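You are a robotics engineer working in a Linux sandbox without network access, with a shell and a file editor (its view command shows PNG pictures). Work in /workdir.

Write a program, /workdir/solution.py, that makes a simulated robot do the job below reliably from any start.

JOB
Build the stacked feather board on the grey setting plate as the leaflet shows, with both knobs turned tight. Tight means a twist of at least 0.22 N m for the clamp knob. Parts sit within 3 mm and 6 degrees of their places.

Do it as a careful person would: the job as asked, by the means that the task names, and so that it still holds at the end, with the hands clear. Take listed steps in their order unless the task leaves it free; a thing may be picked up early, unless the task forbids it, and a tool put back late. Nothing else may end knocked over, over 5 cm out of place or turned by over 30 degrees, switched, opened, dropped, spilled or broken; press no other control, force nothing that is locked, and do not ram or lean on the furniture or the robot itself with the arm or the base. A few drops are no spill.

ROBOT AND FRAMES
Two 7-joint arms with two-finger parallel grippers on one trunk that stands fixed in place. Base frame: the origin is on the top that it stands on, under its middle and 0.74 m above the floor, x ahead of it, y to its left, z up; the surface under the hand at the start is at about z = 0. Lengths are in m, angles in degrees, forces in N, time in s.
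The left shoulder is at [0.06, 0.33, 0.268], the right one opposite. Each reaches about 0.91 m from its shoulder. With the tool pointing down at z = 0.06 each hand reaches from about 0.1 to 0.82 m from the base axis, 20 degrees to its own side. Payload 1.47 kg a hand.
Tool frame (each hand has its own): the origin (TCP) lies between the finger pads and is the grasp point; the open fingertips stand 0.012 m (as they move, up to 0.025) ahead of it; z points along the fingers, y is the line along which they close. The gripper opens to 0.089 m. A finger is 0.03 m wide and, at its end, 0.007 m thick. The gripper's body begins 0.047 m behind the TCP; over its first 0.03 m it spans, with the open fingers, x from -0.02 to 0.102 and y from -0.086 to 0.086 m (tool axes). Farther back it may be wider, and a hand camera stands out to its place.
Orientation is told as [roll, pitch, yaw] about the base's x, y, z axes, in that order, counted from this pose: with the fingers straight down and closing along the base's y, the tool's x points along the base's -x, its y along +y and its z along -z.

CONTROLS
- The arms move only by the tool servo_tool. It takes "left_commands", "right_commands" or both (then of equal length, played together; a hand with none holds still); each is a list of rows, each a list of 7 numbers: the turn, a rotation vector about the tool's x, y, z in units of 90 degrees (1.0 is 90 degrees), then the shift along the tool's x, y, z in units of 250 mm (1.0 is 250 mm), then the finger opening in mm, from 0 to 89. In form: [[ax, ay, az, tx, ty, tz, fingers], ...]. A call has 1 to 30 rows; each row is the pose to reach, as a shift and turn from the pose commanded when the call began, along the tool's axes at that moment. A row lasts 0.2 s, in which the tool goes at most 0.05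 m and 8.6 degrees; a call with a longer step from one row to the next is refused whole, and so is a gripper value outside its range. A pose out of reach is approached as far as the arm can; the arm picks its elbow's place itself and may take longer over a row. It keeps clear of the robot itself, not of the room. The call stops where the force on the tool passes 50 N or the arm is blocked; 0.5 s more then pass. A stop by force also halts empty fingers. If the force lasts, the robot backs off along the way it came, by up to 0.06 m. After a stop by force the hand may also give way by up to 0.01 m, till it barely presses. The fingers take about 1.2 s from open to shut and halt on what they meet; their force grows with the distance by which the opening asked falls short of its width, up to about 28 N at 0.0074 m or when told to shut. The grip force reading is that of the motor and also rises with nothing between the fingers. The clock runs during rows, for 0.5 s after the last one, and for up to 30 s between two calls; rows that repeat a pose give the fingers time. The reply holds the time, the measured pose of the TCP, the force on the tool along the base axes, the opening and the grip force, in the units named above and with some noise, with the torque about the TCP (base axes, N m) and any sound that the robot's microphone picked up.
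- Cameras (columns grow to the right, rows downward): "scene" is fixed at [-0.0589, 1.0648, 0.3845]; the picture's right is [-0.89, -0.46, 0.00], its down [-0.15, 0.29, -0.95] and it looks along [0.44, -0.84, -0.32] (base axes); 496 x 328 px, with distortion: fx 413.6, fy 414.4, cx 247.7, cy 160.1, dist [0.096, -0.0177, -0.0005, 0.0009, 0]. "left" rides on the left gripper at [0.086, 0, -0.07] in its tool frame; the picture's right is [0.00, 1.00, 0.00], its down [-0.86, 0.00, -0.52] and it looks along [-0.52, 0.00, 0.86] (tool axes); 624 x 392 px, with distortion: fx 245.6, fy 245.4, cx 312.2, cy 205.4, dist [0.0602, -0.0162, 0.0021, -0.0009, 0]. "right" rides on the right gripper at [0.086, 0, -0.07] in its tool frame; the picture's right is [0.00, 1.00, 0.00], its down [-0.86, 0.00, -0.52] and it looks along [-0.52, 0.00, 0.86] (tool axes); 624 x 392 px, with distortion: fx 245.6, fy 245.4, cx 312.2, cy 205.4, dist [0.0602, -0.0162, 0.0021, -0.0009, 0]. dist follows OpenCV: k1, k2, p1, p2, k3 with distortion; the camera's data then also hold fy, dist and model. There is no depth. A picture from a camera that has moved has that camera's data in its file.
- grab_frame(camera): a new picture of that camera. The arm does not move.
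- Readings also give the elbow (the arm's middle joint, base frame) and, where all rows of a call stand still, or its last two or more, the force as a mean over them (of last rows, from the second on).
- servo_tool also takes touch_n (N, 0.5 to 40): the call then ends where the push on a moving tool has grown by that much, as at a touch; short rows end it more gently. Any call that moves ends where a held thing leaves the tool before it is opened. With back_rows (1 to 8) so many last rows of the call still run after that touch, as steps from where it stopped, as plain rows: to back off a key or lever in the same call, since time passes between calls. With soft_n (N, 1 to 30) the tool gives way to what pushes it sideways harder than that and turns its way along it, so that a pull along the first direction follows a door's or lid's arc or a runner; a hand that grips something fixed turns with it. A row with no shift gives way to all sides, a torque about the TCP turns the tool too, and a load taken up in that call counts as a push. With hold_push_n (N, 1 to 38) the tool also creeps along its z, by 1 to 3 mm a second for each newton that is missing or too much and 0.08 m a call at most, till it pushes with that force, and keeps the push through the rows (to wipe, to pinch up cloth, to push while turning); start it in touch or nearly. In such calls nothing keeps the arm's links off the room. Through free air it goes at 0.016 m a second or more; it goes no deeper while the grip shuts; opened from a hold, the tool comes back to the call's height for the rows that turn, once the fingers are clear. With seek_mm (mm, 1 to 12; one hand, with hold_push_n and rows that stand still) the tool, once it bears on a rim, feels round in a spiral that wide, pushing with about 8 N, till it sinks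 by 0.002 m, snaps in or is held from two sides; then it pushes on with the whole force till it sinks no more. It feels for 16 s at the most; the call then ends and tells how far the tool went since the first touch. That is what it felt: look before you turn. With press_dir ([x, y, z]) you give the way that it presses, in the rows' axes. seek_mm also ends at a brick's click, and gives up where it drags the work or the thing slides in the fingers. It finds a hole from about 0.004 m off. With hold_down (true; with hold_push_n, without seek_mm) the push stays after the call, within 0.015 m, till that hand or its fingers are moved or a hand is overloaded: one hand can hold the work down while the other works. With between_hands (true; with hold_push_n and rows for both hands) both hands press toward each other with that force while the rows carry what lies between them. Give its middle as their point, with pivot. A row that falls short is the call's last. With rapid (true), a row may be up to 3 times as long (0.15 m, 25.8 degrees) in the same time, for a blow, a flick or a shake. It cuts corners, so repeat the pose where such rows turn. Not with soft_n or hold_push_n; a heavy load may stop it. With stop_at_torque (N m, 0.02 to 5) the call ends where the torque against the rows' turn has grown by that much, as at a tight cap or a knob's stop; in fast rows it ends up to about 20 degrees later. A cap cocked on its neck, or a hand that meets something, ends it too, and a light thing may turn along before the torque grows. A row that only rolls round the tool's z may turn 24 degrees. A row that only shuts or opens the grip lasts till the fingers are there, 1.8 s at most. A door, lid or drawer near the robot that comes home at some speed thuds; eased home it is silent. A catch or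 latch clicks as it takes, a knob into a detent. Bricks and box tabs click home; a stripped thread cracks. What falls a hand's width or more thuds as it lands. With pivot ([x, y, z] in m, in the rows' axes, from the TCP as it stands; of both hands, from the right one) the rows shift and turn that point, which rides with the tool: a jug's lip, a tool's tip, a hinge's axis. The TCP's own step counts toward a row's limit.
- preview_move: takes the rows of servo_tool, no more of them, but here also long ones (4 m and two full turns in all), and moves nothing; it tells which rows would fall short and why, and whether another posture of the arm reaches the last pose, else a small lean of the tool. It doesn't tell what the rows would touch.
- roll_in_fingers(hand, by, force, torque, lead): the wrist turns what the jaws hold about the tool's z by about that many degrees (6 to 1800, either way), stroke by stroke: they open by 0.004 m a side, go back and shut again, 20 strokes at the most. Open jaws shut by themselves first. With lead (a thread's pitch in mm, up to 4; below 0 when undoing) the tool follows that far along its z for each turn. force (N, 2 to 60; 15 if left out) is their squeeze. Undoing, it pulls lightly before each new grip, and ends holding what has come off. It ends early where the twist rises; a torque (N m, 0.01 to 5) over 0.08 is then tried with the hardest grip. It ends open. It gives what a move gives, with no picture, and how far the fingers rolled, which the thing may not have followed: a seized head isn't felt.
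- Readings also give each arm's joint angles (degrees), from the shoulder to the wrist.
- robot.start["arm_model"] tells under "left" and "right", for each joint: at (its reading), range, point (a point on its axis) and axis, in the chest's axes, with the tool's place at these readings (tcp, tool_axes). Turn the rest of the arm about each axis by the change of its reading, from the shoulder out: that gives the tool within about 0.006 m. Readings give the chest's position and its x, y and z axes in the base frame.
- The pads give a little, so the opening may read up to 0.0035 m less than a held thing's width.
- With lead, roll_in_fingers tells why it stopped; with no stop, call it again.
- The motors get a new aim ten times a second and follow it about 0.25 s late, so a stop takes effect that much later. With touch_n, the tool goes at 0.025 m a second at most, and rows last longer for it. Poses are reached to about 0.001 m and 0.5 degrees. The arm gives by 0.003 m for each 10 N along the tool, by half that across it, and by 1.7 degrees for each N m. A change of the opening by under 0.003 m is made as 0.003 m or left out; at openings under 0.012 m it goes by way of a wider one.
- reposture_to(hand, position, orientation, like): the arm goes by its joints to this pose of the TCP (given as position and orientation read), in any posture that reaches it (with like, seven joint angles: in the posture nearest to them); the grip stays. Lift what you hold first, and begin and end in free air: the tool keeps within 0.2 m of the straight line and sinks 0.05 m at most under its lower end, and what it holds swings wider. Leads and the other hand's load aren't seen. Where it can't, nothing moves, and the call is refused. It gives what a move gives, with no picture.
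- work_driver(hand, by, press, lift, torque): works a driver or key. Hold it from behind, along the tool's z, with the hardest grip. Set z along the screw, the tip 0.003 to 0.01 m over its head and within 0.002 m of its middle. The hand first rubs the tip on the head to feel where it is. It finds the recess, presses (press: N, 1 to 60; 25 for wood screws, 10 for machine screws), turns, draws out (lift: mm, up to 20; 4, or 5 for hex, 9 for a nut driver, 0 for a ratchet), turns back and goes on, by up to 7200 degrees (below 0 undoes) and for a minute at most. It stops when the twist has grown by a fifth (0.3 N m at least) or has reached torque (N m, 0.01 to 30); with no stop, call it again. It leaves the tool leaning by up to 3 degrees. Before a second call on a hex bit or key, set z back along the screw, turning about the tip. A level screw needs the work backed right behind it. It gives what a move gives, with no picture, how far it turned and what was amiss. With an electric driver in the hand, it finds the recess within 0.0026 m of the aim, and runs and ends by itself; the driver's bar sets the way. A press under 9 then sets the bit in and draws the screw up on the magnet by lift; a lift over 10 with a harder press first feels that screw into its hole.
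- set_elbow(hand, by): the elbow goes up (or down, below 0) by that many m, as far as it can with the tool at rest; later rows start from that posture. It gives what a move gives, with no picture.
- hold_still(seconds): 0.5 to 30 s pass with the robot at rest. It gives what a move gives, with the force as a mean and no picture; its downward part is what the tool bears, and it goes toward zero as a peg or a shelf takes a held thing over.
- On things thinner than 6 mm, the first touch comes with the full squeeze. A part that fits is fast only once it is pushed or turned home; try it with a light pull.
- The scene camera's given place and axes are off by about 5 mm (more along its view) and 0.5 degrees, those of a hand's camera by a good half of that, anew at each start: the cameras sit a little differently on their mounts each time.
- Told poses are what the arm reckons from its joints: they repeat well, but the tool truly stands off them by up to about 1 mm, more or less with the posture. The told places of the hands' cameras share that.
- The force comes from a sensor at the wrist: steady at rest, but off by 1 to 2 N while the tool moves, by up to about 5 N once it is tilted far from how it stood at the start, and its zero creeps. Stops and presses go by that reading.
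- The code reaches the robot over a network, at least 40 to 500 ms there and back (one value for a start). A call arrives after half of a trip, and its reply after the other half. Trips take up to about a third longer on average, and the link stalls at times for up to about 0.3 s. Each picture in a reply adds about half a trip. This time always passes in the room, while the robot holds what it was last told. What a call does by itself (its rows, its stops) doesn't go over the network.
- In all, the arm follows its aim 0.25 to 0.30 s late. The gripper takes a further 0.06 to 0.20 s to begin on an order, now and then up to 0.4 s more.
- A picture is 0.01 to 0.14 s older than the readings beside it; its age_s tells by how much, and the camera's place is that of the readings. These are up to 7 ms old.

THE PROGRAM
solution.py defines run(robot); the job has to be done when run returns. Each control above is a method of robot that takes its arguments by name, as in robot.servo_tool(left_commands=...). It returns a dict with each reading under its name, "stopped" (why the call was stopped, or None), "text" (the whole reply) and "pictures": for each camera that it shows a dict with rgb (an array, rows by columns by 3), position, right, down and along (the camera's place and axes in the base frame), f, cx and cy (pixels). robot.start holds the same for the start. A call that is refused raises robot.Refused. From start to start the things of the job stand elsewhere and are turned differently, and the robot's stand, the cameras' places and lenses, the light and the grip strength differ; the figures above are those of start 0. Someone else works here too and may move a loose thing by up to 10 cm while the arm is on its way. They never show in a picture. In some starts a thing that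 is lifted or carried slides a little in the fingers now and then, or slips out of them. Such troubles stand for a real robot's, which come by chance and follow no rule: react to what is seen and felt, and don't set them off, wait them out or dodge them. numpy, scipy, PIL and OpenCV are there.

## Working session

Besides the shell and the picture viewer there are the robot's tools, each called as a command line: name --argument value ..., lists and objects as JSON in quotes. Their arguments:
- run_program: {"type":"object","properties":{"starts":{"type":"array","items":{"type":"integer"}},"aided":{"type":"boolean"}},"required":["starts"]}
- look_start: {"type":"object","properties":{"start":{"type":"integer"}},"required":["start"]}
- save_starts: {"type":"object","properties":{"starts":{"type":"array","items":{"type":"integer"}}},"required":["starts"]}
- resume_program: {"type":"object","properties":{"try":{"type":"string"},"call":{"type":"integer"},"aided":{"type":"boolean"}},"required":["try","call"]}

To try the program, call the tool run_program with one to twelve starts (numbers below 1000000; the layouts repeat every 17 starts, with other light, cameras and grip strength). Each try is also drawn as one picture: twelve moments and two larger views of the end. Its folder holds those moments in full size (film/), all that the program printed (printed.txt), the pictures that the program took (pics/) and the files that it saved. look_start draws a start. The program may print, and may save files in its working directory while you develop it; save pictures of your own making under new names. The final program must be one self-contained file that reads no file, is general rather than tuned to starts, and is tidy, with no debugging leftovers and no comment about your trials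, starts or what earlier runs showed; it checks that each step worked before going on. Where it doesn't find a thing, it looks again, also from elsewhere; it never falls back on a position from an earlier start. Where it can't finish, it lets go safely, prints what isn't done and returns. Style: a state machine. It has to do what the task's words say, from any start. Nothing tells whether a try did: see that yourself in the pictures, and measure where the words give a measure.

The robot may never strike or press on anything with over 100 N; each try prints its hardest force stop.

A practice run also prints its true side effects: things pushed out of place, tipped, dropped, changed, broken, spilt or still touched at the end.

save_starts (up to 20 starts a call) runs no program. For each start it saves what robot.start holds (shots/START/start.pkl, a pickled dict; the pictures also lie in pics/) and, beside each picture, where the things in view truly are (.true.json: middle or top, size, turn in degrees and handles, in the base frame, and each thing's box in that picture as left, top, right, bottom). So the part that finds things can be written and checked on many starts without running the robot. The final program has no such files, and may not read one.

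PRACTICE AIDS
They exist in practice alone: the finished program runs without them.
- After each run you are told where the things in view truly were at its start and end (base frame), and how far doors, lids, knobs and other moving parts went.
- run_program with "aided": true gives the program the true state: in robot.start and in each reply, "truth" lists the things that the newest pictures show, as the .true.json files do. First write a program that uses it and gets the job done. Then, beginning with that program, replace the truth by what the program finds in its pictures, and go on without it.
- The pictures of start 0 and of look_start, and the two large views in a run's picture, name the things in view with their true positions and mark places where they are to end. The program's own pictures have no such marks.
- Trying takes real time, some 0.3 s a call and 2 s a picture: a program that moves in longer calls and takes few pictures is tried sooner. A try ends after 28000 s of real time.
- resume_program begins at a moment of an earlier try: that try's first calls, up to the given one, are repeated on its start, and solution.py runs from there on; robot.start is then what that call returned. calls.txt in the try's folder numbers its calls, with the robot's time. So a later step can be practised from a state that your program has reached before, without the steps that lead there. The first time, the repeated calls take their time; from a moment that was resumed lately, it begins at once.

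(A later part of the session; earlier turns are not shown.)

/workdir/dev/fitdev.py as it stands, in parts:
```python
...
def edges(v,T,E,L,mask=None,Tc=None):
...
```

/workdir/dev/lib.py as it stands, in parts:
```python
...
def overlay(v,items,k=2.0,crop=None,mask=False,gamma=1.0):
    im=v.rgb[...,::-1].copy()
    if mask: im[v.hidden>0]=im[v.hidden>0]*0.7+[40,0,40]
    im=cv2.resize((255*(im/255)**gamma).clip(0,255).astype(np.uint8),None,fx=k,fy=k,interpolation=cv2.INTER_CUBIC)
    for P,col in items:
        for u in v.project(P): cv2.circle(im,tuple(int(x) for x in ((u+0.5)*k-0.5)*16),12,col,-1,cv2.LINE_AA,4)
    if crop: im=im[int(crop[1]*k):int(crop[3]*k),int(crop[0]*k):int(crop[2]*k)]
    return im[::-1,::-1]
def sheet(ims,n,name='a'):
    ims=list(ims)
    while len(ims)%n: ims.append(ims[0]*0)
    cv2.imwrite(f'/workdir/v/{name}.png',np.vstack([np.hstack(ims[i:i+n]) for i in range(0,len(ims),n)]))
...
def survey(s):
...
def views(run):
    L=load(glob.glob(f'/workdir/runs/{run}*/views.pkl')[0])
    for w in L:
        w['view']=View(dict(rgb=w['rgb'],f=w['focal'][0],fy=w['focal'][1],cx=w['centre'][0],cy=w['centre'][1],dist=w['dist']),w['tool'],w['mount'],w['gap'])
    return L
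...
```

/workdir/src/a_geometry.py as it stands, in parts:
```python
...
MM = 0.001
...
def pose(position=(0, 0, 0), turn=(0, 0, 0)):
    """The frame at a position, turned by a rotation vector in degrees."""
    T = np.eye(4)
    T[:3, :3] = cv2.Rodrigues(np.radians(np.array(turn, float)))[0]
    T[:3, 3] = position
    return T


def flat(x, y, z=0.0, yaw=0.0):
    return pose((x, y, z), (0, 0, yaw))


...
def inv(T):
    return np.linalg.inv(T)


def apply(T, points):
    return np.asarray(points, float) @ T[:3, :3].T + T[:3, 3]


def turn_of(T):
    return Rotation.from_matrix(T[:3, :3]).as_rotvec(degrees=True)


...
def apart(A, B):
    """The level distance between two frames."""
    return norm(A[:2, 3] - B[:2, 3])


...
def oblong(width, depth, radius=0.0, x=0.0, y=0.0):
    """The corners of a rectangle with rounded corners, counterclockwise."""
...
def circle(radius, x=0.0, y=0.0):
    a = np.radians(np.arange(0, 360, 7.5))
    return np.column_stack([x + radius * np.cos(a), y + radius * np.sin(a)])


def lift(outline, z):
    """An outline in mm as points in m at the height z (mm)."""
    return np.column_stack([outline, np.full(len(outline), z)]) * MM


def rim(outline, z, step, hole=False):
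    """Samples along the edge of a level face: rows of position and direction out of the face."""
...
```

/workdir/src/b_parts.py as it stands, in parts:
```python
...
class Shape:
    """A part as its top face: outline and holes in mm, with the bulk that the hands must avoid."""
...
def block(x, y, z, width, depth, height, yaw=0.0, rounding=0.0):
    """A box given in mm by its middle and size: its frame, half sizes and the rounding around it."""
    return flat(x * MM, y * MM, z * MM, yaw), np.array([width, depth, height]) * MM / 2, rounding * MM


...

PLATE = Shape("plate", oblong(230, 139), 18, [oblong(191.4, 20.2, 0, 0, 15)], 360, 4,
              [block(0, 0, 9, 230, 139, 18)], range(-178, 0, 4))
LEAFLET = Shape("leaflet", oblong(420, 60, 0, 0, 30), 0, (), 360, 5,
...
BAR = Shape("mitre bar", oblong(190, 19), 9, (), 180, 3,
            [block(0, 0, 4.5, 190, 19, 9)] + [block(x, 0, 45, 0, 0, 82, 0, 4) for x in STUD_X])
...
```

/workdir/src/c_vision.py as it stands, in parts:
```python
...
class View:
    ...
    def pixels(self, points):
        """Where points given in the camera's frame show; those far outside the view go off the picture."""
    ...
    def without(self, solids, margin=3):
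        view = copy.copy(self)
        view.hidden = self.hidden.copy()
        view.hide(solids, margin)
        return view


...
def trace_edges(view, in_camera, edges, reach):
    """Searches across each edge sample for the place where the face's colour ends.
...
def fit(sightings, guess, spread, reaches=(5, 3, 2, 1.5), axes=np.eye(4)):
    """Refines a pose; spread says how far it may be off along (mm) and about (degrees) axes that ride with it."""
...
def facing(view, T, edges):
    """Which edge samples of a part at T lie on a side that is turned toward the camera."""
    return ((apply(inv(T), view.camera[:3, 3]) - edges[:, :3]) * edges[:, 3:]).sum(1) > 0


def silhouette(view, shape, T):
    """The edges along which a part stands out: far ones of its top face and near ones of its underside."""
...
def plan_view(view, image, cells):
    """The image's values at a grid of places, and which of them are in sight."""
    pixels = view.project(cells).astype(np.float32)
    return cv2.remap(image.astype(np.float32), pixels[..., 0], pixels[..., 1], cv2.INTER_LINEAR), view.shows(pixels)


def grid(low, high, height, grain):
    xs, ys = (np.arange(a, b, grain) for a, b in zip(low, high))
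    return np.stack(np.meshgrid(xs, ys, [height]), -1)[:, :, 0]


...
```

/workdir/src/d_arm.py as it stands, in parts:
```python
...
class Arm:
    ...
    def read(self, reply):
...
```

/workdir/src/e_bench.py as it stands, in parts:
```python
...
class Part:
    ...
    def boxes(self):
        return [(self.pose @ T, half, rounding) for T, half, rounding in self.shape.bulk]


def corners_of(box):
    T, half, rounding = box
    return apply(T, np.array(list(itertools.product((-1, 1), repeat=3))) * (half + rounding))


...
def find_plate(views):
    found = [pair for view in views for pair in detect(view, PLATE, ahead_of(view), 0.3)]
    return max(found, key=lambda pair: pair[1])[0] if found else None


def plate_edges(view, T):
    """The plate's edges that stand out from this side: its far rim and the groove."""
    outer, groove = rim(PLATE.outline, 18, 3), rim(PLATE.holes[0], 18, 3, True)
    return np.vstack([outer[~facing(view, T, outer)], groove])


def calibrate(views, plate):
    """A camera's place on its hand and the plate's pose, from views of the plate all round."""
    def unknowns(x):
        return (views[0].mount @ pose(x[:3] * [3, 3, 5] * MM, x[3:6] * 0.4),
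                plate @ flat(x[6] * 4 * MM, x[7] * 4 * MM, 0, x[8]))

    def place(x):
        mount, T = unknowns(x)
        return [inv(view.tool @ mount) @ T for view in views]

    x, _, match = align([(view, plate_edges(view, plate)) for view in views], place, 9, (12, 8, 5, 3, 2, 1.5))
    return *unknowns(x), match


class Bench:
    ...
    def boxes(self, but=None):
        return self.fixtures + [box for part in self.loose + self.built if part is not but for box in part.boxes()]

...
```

```bash
cd /workdir && ls runs/013*/ | head -8; grep -v -e "see " -e plate runs/013*/log.txt | cut -c1-150
```

```text
calls.txt
film
film.png
log.txt
pics
printed.txt
solution.py
state_108.pkl
calibrated left 9 [ 86.17  -4.83 -66.63] [334.83 219.84] -89.96809329844336 0.9607843137254902
calibrated right 5 [ 84.12  -1.9  -68.24] [334.94 219.72] -90.05921900743 0.9512195121951219
Counter({'feather': 10, 'body': 2, 'spacer': 2, 'knob': 2, 'mitre bar': 1})
[choose call 33 t 60]
   (0, 0) mitre bar [0.44 0.23] right [ 57.  54.  -0.  46.  -0.  80. -32.] gap 7 lean 0
   gap 18.9 [-0.23  0.24  0.1 ] [-0.4   0.11 -0.05]
   gap 18.9 [-0.4  0.1 -1.1] [ 0.02 -0.04 -0.01]
   held [-0.85 -0.22 -0.  ] [0. 0. 0.] 0.22 0.59
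   base [ 0.32 -0.53 -0.59] [ 0.    0.   -0.16] 0.40 0.81
   enter (0, 0) [ 0.24  0.21 -0.29] [-0.6 -0.1 -0.6] True
   held [-0.   -0.52 -0.  ] [ 0. -0.  0.] 0.23 0.62
   base [ 0.23 -0.6  -0.64] [ 0.   0.  -0.1] 0.40 0.80
   enter (0, 0) [ 0.43 -0.25 -0.35] [-0.2  0.3 -0.2] True
   held [0.01 0.02 0.  ] [-0.  0.  0.] 0.23 0.65
   base [ 0.37 -0.55 -0.78] [ 0.    0.   -0.14] 0.41 0.81
   enter (0.6, 0) [0.55 0.22 0.72] [-0.5  0.2  0.5] True
   held [-0.01 -0.02  0.  ] [-0. -0.  0.] 0.23 0.65
   base [ 0.49 -0.48 -0.83] [ 0.    0.   -0.17] 0.40 0.81
   enter (-0.6, 0) [-0.3  -0.02 -0.55] [-0.2 -0.1 -0.4] True
   held [ 0.   -0.01  0.  ] [ 0. -0. -0.] 0.23 0.71
   base [ 0.44 -0.43 -0.72] [ 0.    0.   -0.13] 0.40 0.84
   enter (0, 0.6) [-0.08  0.27  0.17] [ 0.1 -0.1 -0.2] True
   held [-0.    0.05  0.  ] [-0.  0. -0.] 0.23 0.65
   base [ 0.32 -0.6  -0.53] [ 0.    0.   -0.12] 0.40 0.82
   enter (0, -0.6) [-0.08 -0.01 -0.68] [ 0.3 -0.6  0.1] True
   held [0.01 0.01 0.  ] [ 0. -0. -0.] 0.23 0.59
   base [ 0.62 -0.65 -1.06] [ 0.    0.   -0.16] 0.40 0.86
   enter (1, 0.5) [0.15 0.35 0.86] [ 0.  -0.6 -0.2] True
   held [ 0.   -0.02  0.  ] [ 0.  0. -0.] 0.23 0.60
   base [ 0.45 -0.66 -1.04] [ 0.    0.   -0.12] 0.40 0.86
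   enter (-1, -0.5) [-0.47 -0.37 -4.23] [-0.2  0.1 -0.1] False
   lowered [ 0.13 -1.27  0.24] [-1.  -0.2 -1. ] False
   check mitre bar [0.34 0.01 0.  ] [ 0.   0.  -0.1] 0.95 0.80
[choose call 108 t 163]
   (0, 0) body [0.24 0.51] left [-52. -47.   0. 165.   0.  63.  30.] gap 41 lean 0
   gap 32.7 [-0.07  0.63  0.21] [ 0.43 -0.03  1.24]
   gap 32.7 [ 1.   0.4 -1.7] [-0.05  0.21  0.  ]
   held [ 0.08 -0.97  0.  ] [0. 0. 0.] 0.61 0.62
   base [ 0.   -0.5  -0.06] [0.   0.   0.09] 0.23 0.55
   enter (0, 0) [-0.13 -0.07 -4.24] [-0.4 -0.1 -0.2] False
   lowered [ 0.27  0.05 -0.04] [ 0.7  0.5 -2.2] False
   check body [0.42 0.69 0.  ] [0.  0.  0.2] 0.85 1.00
[choose call 133 t 202]
   (0, -56.0) feather [0.2  0.15] left [ 10. -73.  38. 167.  36.  83. -29.] gap 35 lean 0
   gap 8.1 [ 0.03  0.17 -0.06] [0.41 0.17 0.42]
   gap 8.1 [ 0.5 -0.2  0.5] [0.02 0.07 0.  ]
   held [ 0.59 -0.21  0.  ] [ 0. -0.  0.] 0.33 0.64
   base [-1.42 -0.49 -1.73] [ 0.    0.   -0.05] 0.49 0.82
   enter (0, 0) [ 0.3  -0.15 -3.74] [ 0.  -0.5  0.3] False
   lowered [ 0.37 -0.53  1.33] [0.7 0.2 0.6] True
   check body [-0.24  0.86  0.  ] [0.   0.   0.14] 0.57 0.99
   check feather [-0.11  0.23  0.  ] [ 0.    0.   -0.07] 0.66 1.00
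[choose call 155 t 235]
   (0, -24.0) feather [0.51 0.14] left [ 21.   3.   0. 124.   0.  54. -26.] gap 25 lean 0
   gap 8.1 [-0.01 -0.01 -0.16] [ 0.53 -0.01  0.32]
   gap 8.1 [0.8 0.3 0.4] [-0.03  0.12  0.  ]
   held [ 0.21 -0.4  -0.  ] [ 0.  0. -0.] 0.32 0.64
   base [-0.52  0.   -0.89] [ 0.    0.   -0.02] 0.58 0.84
   enter (0, 0) [-0.05 -0.09 -3.57] [ 0.2  0.3 -0.2] False
   lowered [0.15 0.82 0.09] [ 0.4 -0.4  1.9] False
   check body [-0.41  1.29  0.  ] [0.   0.   0.03] 0.64 1.00
   check feather [-0.58  0.15  0.  ] [0.   0.   0.14] 0.68 0.97
[choose call 178 t 265]
   (0, 8.0) feather [0.43 0.06] left [ 37.  -3.   0. 130.   0.  53.  25.] gap 11 lean 0
   gap 8.1 [-0.06 -0.19  0.24] [ 0.35 -0.08  0.84]
   gap 8.1 [1.  0.2 0.5] [-0.02  0.15  0.  ]
   held [ 0.69 -0.27  0.  ] [-0.  0. -0.] 0.34 0.65
   base [-0.2  -0.14 -1.14] [ 0.    0.   -0.04] 0.62 0.79
   enter (0, 0) [ 0.15 -0.27 -0.22] [0.2 0.1 0.2] True
   held [-0.  0.  0.] [-0.  0.  0.] 0.34 0.63
   base [-0.27 -0.25 -1.05] [ 0.    0.   -0.04] 0.61 0.78
   enter (0, 0) [-0.35 -0.04 -4.31] [-0.8 -0.1 -0.3] False
   lowered [ 0.02 -0.22  0.45] [-0.3  0.7  2.5] False
   check body [-0.27  1.61  0.  ] [0.   0.   0.07] 0.69 0.98
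   check feather [-0.15 -0.35  0.  ] [ 0.    0.   -0.31] 0.69 0.96
[choose call 205 t 299]
   (0, 40.0) feather [0.18 0.03] left [ 65. -28.  -0. 153.   0.  55. -56.] gap 38 lean 0
   gap 8.1 [ 0.1  -0.06 -0.06] [0.7  0.21 0.87]
   gap 8.1 [0.7 0.  1.1] [0.01 0.1  0.  ]
   held [ 0.11 -0.24  0.  ] [-0.  0.  0.] 0.32 0.63
   base [-0.72 -0.74 -1.6 ] [ 0.    0.   -0.01] 0.59 0.81
   enter (0, 0) [ 0.16 -0.13 -4.1 ] [ 0.2 -0.3 -0.1] False
   lowered [0.24 0.13 1.1 ] [0.6 0.6 0.9] True
   check body [-0.45  1.64  0.  ] [0.   0.   0.13] 0.70 0.99
   check feather [-0.29  0.04  0.  ] [ 0.    0.   -0.03] 0.68 1.00
[choose call 228 t 330]
   (0, 72.0) feather [0.33 0.04] left [ 43. -11.   0. 139.   0.  52. -75.] gap 18 lean 0
   gap 8.1 [ 0.03 -0.11  0.04] [0.53 0.47 1.13]
   gap 8.1 [0.5 0.1 0.9] [-0.01  0.06  0.  ]
   held [ 0.31 -0.21  0.  ] [ 0.  0. -0.] 0.33 0.67
   base [-0.21 -0.58 -0.79] [ 0.    0.   -0.07] 0.54 0.74
   enter (0, 0) [-0.2   0.2  -4.07] [0. 0. 0.] False
   lowered [0.17 0.43 0.39] [-0.1  1.3  4. ] False
   check body [-0.12  1.5   0.  ] [0.   0.   0.06] 0.69 0.95
   check feather [-0.37  0.08  0.  ] [ 0.    0.   -0.08] 0.68 0.98
[choose call 255 t 368]
   (0, -78.0) spacer [0.49 0.22] left [ 14.  -1.   0. 128.   0.  53. -16.] gap 14 lean 0
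   gap 25.9 [0.02 0.01 0.33] [0.78 0.09 0.74]
   gap 25.9 [0.4 0.1 0.6] [0.   0.06 0.  ]
   held [ 0.4  -0.97  0.  ] [0. 0. 0.] 0.53 0.95
   base [-0.52 -0.12  0.52] [0.   0.   0.01] 0.18 0.95
   enter (0, 0) [ 0.17  0.08 -3.92] [ 0.   0.1 -0.1] False
   lowered [ 0.08  0.18 -0.22] [0.5 0.3 0.9] False
   check spacer [ 0.62 -0.53  0.  ] [ 0.  0. -0.] 0.57 0.94
[choose call 276 t 398]
   (0, 78.0) spacer [0.22 0.24] right [74. 27. -0. 91.  0. 63. 44.] gap 12 lean 0
Traceback (most recent call last):
  File "solution.py", line 1306, in run
  File "solution.py", line 926, in run
    state = state()
  File "solution.py", line 1131, in approach
    self.travel(arm, pick.joints, pick.hover)
    ~~~~~~~~~~~^^^^^^^^^^^^^^^^^^^^^^^^^^^^^^
  File "solution.py", line 984, in travel
    arm.reposture(joints, goal)
    ~~~~~~~~~~~~~^^^^^^^^^^^^^^
  File "solution.py", line 624, in reposture
    self.read(self.robot.reposture_to(hand=self.hand, position=goal[:3, 3].tolist(),
              ~~~~~~~~~~~~~~~~~~~~~~~^^^^^^^^^^^^^^^^^^^^^^^^^^^^^^^^^^^^^^^^^^^^^^^
  File "solution.py", line 1273, in g
    out = f(**k)
Refused: it found no way there; nothing moved
```

```bash
cd /workdir/dev && cat > t1.py <<'E'
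from lib import *
L=[w for w in views('013') if w['step']==0 and w['tag'] in('lineup','entered')]
ims=[]
for w in [L[0],L[1],L[-1]]:
    v=w['view']; T=w['tool']@w['in_hand']; B=w.get('base',w['plate'])
    ims.append(overlay(v,[(apply(T,np.vstack(silhouette(v,BAR,T))[::2,:3]),(0,0,255)),(apply(B,rim(PLATE.holes[0],18,1,True)[:,:3]),(255,255,0))],5,(265,85,365,185),gamma=0.7))
L=[w for w in views('013') if w['tag']=='lifted']
for w in (L[0],L[1],L[3]): ims.append(cv2.resize(overlay(w['view'],[],1),(500,500)))
sheet(ims,3)
E
OMP_NUM_THREADS=1 python t1.py; tail -12 ../runs/013*/calls.txt | cut -c1-250
```

```text
267 386.8 s servo_tool
268 386.9 s grab_frame
269 388.7 s servo_tool
270 390.4 s servo_tool
271 390.5 s grab_frame
272 394.2 s servo_tool
273 395.7 s servo_tool
274 397.0 s servo_tool
275 398.4 s servo_tool
276 398.8 s grab_frame
277 402.8 s reposture_to
278 405.8 s reposture_to
```

View /workdir/v/a.png

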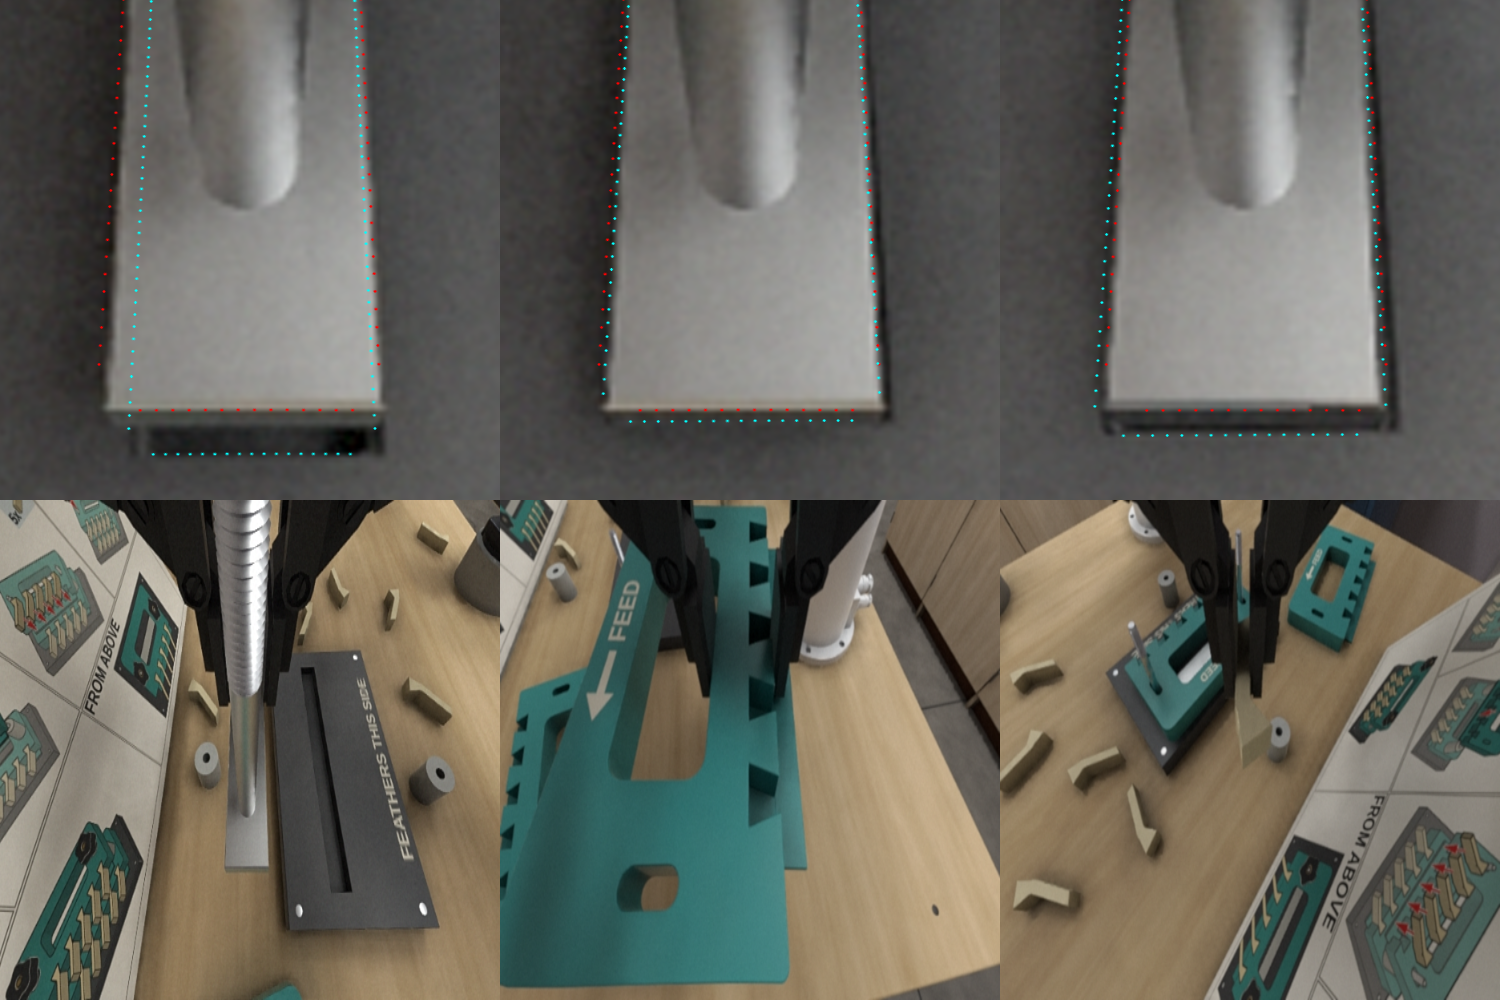

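View /workdir/runs/013_start0/film.png

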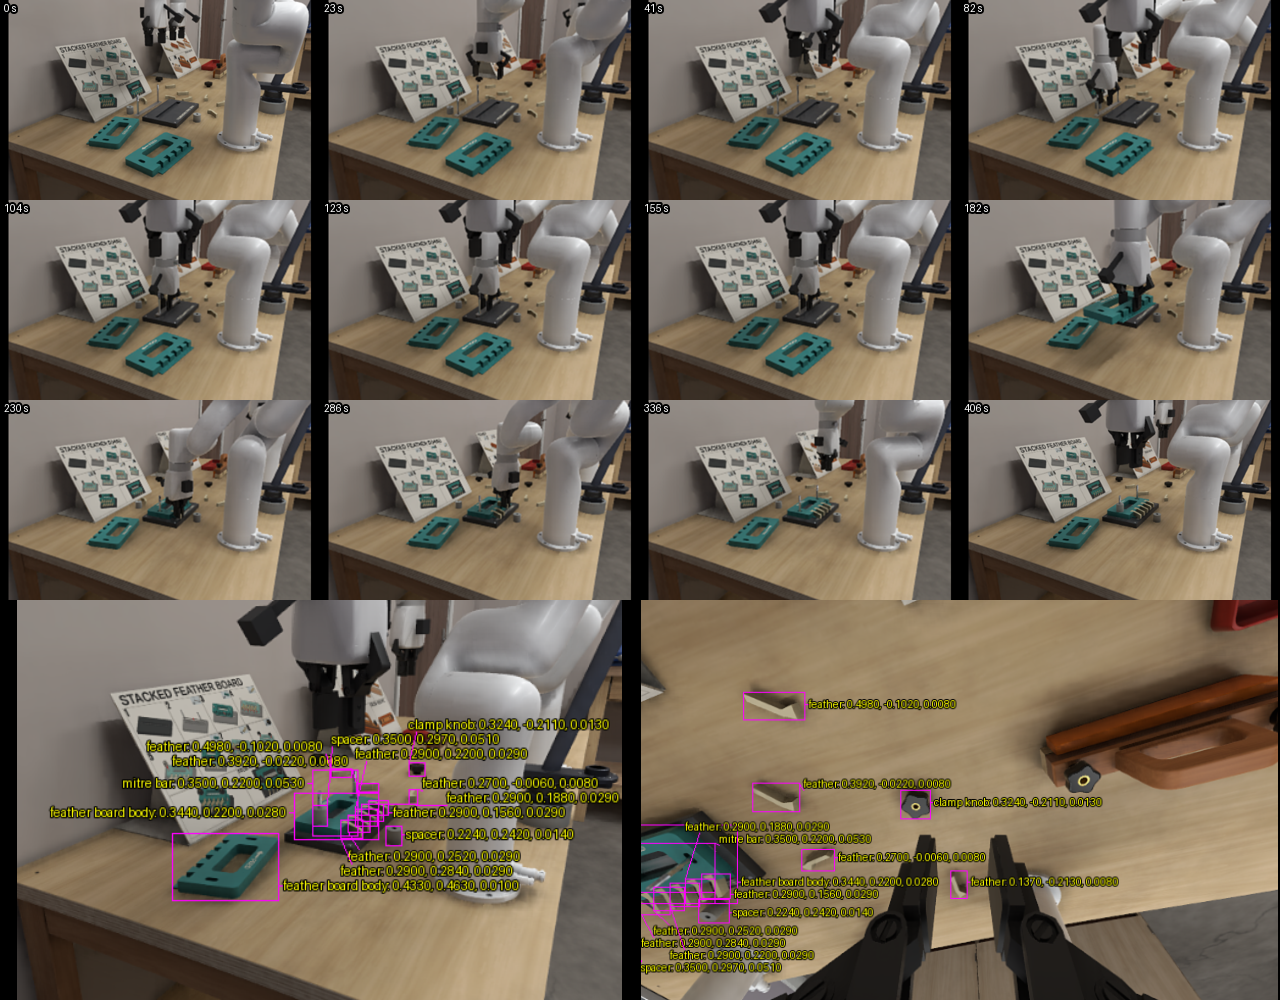

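```bash
cd /workdir/dev && cat > bundle.py <<'E'
from lib import *
from scipy.optimize import least_squares
from scipy.sparse import lil_matrix
names='hw yb yf gw g1 g0 dx db df dr'.split()
p0=np.array([115,69.5,-69.5,95.7,25.1,4.9,105,59.5,-59.5,4.0])
def model(p):
    d=dict(zip(names,p)); E=[]
    def seg(a,b,n,out): 
        P=np.linspace(a,b,n+2)[1:-1]; E.append(np.hstack([lift(P,18),np.tile([*out,0],(n,1))]))
    for s in(1,-1):
        seg((s*d['hw'],-69),(s*d['hw'],69),40,(s,0)); seg((s*d['gw'],6),(s*d['gw'],24),8,(-s,0))
    seg((-114,d['yb']),(114,d['yb']),60,(0,1)); seg((-114,d['yf']),(114,d['yf']),60,(0,-1))
    seg((-95,d['g1']),(95,d['g1']),50,(0,-1)); seg((-95,d['g0']),(95,d['g0']),50,(0,1))
    a=np.radians(np.arange(0,360,30)); u=np.column_stack([np.cos(a),np.sin(a)])
    for s in(1,-1):
        for y in(d['db'],d['df']): E.append(np.hstack([lift([s*d['dx'],y]+d['dr']*u,18),np.column_stack([-u,0*a])]))
    return np.vstack(E)
E0=model(p0); outer=(np.abs(E0[:,0])>0.114)|(np.abs(E0[:,1])>0.069)
def one(s):
    d,arms,truth=survey(s); plate=find_plate([w['view'] for w in d['views'][:3]]); res=[]
    for h in arms:
        ws=[w for w in d['views'] if w['hand']==h]
        if not any(w['tag']=='cal' for w in ws): continue
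        vs=[w['view'] for w in ws if apart(w['view'].camera,plate)<0.25]
        M,T,m=calibrate(vs,plate); obs=[]
        for v in vs:
            v.mount=M; f=fit([(v,plate_edges(v,T))],T,(1,1,1,.3,.3,.3)).pose
            at,ac,_,fo=trace_edges(v,inv(v.camera)@f,E0,3); obs.append((v,at,ac,fo&~(outer&facing(v,T,E0))))
        n=len(p0)
        def f(x,foc=1):
            Q=model(p0+x[:n])[:,:3]; Mm=M@pose(x[n:n+3]*MM,x[n+3:n+6]); Tp=T@flat(x[n+6]*MM,x[n+7]*MM,0,x[n+8]); r=[]
            for k,(v,at,ac,fo) in enumerate(obs):
                y=x[n+10+6*k:][:6]; u=v.pixels(apply(inv(v.tool@pose(y[:3]*MM,y[3:])@Mm)@Tp,Q[fo])); u=v.centre+(u-v.centre)*(1+x[n+9]/100)
                r.append(((u-at[fo])*ac[fo]).sum(1)); r.append(y/[.3,.3,.3,.1,.1,.1]*0.5)
            return np.r_[np.concatenate(r),x[:n]*0.02,(x[1]+x[2])*20]
        o=least_squares(f,np.zeros(n+10+6*len(obs)),loss='soft_l1',f_scale=0.4,max_nfev=25); x=o.x
        Y=x[n+10:].reshape(-1,6)
        res.append((f'{s} {h[0]} {len(vs)} dims {np.round(p0+x[:n],1)} mount {np.round(x[n:n+6],2)} foc {x[n+9]:.2f}% perview {np.round(Y.std(0),2)} med {np.median(np.abs(o.fun)):.2f}',p0+x[:n]))
    return res
if __name__=='__main__':
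    from multiprocessing import Pool
    cv2.setNumThreads(1); P=[]
    with Pool(2) as p:
        for r in p.imap(one,range(8)):
            for l,q in r: print(l); P.append(q)
    print(names,np.median(P,0))
E
OMP_NUM_THREADS=1 OPENBLAS_NUM_THREADS=1 python bundle.py;  OMP_NUM_THREADS=1 python -c "
from lib import *
L=[w for w in views('013') if w['step']==0 and w['tag'] in('lineup',)]
w=L[0]; v=w['view']
c=grid((-0.125,-0.08),(0.125,0.08),0.018,0.00025); im,_=plan_view(v,v.rgb,apply(w['base'],c))
L=[w for w in views('013') if w['tag']=='check']; w=L[0]; v=w['view']; im2,_=plan_view(v,v.rgb,apply(w['plate'],c))
sheet([(255*(i[::-1,:,::-1]/255)**0.6).astype(np.uint8) for i in (im2,)],1)
"
```

```text
0 l 7 dims [114.9  69.9 -69.9  95.6  25.3   5.  105.1  59.  -59.2   3.2] mount [-0.34  0.56  0.2   0.11  0.06  0.03] foc -0.34% perview [0.04 0.04 0.12 0.03 0.03 0.04] med 0.12
0 r 5 dims [115.1  69.9 -69.9  95.8  25.3   4.9 105.3  59.1 -59.1   3.1] mount [ 0.06  0.24  0.04  0.04  0.01 -0.05] foc -0.19% perview [0.1  0.06 0.15 0.02 0.05 0.03] med 0.11
1 l 8 dims [114.9  69.9 -69.9  95.7  25.4   5.  105.2  59.1 -59.    3.1] mount [-0.15  0.48 -0.09  0.11 -0.    0.13] foc 0.03% perview [0.06 0.05 0.18 0.04 0.07 0.04] med 0.12
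2 l 7 dims [115.   69.9 -69.9  95.8  25.5   4.9 105.1  59.2 -59.    3. ] mount [-1.95  0.9   0.53  0.17  0.36  0.22] foc -0.42% perview [0.08 0.17 0.19 0.05 0.07 0.02] med 0.12
3 l 8 dims [114.9  69.8 -69.8  95.8  25.4   4.9 105.2  59.1 -59.    3.1] mount [-0.11  0.57  0.21  0.12  0.02  0.01] foc -0.28% perview [0.07 0.1  0.16 0.04 0.06 0.04] med 0.11
3 r 6 dims [114.7  69.8 -69.8  95.6  25.3   4.8 105.   59.  -58.9   3.1] mount [ 0.09  0.47 -0.43  0.1   0.01 -0.09] foc 0.18% perview [0.02 0.01 0.02 0.04 0.06 0.04] med 0.11
4 l 8 dims [114.4  69.7 -69.7  95.2  25.1   4.9 104.8  58.8 -59.    3.2] mount [-0.4   0.01 -0.51  0.03  0.06  0.12] foc 0.21% perview [0.13 0.11 0.13 0.06 0.07 0.03] med 0.11
4 r 6 dims [114.6  69.7 -69.7  95.5  25.2   4.9 105.   58.8 -59.    3.1] mount [-0.18  0.35  0.35  0.11  0.08 -0.11] foc 0.10% perview [0.06 0.03 0.18 0.06 0.06 0.03] med 0.11
5 l 8 dims [114.7  69.8 -69.8  95.6  25.2   4.9 105.   58.9 -59.1   3.1] mount [ 0.16  0.23  0.42  0.06 -0.03  0.03] foc -0.18% perview [0.11 0.09 0.13 0.02 0.05 0.01] med 0.10
6 l 7 dims [115.   69.8 -69.8  95.7  25.2   4.9 105.2  59.  -59.1   3.2] mount [-0.75 -0.21  0.56 -0.06  0.15  0.05] foc -0.30% perview [0.08 0.11 0.19 0.03 0.04 0.05] med 0.13
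6 r 5 dims [114.7  69.8 -69.8  95.5  25.3   4.9 105.   59.  -59.1   3.2] mount [ 1.1  -0.35 -1.17 -0.08 -0.32  0.1 ] foc 0.41% perview [0.05 0.06 0.07 0.06 0.07 0.04] med 0.10
7 l 8 dims [114.1  69.4 -69.4  95.1  25.1   4.8 104.5  58.8 -58.6   3.1] mount [-0.81  0.96  0.9   0.21  0.18  0.07] foc 0.09% perview [0.19 0.05 0.12 0.08 0.09 0.04] med 0.11
7 r 6 dims [114.6  69.7 -69.7  95.4  25.1   4.9 105.   58.8 -59.1   3.2] mount [-0.42  0.03  0.31  0.06  0.17 -0.21] foc -0.11% perview [0.06 0.04 0.13 0.04 0.09 0.03] med 0.16
['hw', 'yb', 'yf', 'gw', 'g1', 'g0', 'dx', 'db', 'df', 'dr'] [114.745  69.807 -69.807  95.59   25.262   4.916 105.048  58.972 -59.039   3.127]
```

View /workdir/v/a.png

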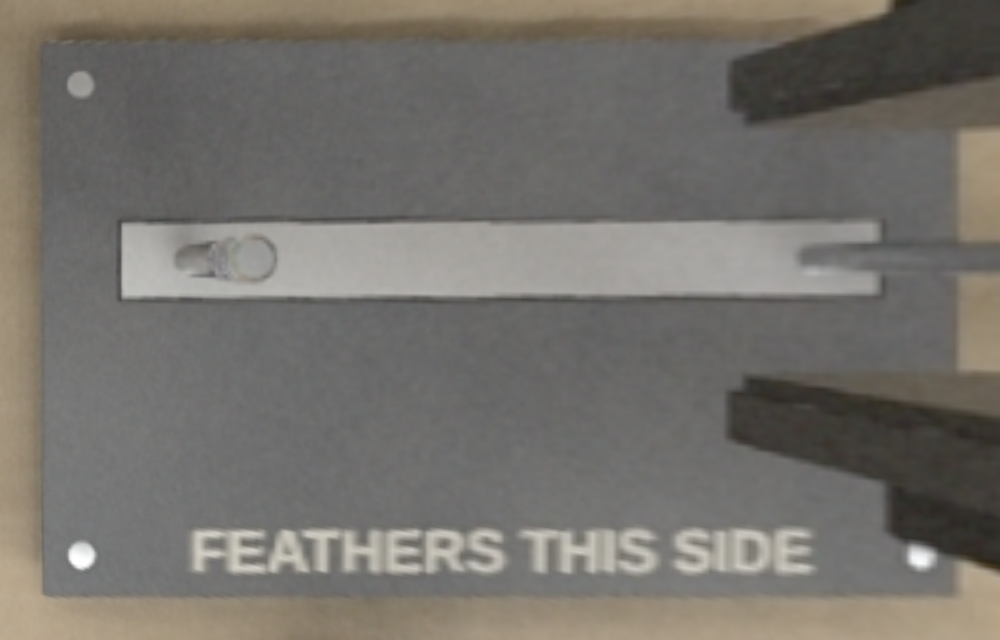

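```bash
cd /workdir && python - <<'E'
p='src/b_parts.py'; s=open(p).read()
s=s.replace('''PLATE = Shape("plate", oblong(230, 139), 18, [oblong(191.4, 20.2, 0, 0, 15)], 360, 4,
              [block(0, 0, 9, 230, 139, 18)], range(-178, 0, 4))''','''PLATE = Shape("plate", oblong(229.6, 139.6), 18,
              [oblong(191.2, 20.3, 0, 0, 15)] + [circle(3.1, x, y) for x in (-105, 105) for y in (-59, 59)], 360, 4,
              [block(0, 0, 9, 230, 140, 18)], range(-178, 0, 4))''')
open(p,'w').write(s)
p='src/e_bench.py'; s=open(p).read()
a=s.index('def plate_edges'); b=s.index('def calibrate')
s=s[:a]+'''def plate_edges(view, T):
    """The plate's edges that stand out from this side: its far rim, the groove and the screws at its corners."""
    outer = rim(PLATE.outline, 18, 3)
    return np.vstack([outer[~facing(view, T, outer)], rim(PLATE.holes[0], 18, 3, True),
                      *[rim(screw, 18, 1.2, True) for screw in PLATE.holes[1:]]])


'''+s[b:]
open(p,'w').write(s)
E
cd dev; cat > t1.py <<'E'
from lib import *
L=[w for w in views('013') if w['step']==0 and w['tag'] in('lineup','check')]
def res(v,T,edges,reach=3):
    Tc=inv(v.camera)@T
    at,across,seen,found=trace_edges(v,Tc,edges,reach)
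    p=v.pixels(apply(Tc,edges[:,:3])); q=v.pixels(apply(Tc,edges[:,:3]+edges[:,3:]*MM))
    sc=((q-p)*across).sum(1)
    r=((at-p)*across).sum(1); return np.where(found,r/sc,np.nan)
ims=[]
for w in L[:1]+L[-2:]:
    v=w['view']; H=w['held']; B=w['plate']
    vm=v.without([corners_of(b) for b in Part(BAR,H).boxes()[(w['tag']=='check'):]],1); e=plate_edges(v,B)
    for sp in((1,1,1,0,0,.3),(1,1,1,.3,.3,.3)):
        f=fit([(vm,e)],B,sp); d=inv(B)@f.pose; print(w['tag'],d[:3,3]/MM,turn_of(d),f[1:])
    r=res(vm,f.pose,e)
    vs=v.without([corners_of(b) for b in Part(BAR,H).boxes()[1:]],1); eb=rim(BAR.outline,9,1); rb=res(vs,H,eb)
    print('bar sides',[np.nanmedian(rb[(eb[:,4]*s>0.9)]) for s in(1,-1)], H[2,3])
    ims.append(np.ascontiguousarray(overlay(v,[(apply(f.pose,e[m,:3]),c) for m,c in ((r>0.2,(0,0,255)),(r<-0.2,(255,0,0)),(np.abs(r)<=0.2,(0,255,0)))]+[(apply(H,eb[m,:3]),c) for m,c in ((rb>0.2,(0,0,255)),(rb<-0.2,(255,0,0)),(np.abs(rb)<=0.2,(0,255,0)))],1.25)))
sheet([ims[0],ims[2]],2)
E
OMP_NUM_THREADS=1 python t1.py
```

```text
lineup [ 0.1   -0.572 -1.03 ] [ 0.     0.    -0.155] (np.float64(0.42152466367713004), np.float64(0.7659574468085106))
lineup [ 0.133 -0.484 -0.87 ] [ 0.032 -0.105 -0.096] (np.float64(0.4170403587443946), np.float64(0.8010752688172043))
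bar sides [np.float64(0.003069558941216408), np.float64(-0.6072826162625629)] 0.0297052475081746
lineup [ 0.415 -0.716 -1.542] [ 0.     0.    -0.165] (np.float64(0.4170403587443946), np.float64(0.7903225806451613))
lineup [ 0.434 -0.514 -1.195] [ 0.082 -0.174 -0.043] (np.float64(0.4170403587443946), np.float64(0.7741935483870968))
bar sides [np.float64(-0.5105082313860378), np.float64(-0.05147565792432702)] 0.02964416314651909
lineup [ 0.252 -0.723 -1.507] [ 0.     0.    -0.119] (np.float64(0.4147982062780269), np.float64(0.8054054054054054))
lineup [ 0.296 -0.602 -1.237] [ 0.113 -0.126 -0.035] (np.float64(0.4147982062780269), np.float64(0.7675675675675676))
bar sides [np.float64(-0.5309447148334593), np.float64(-0.06011734685712307)] 0.028911881867450532
```

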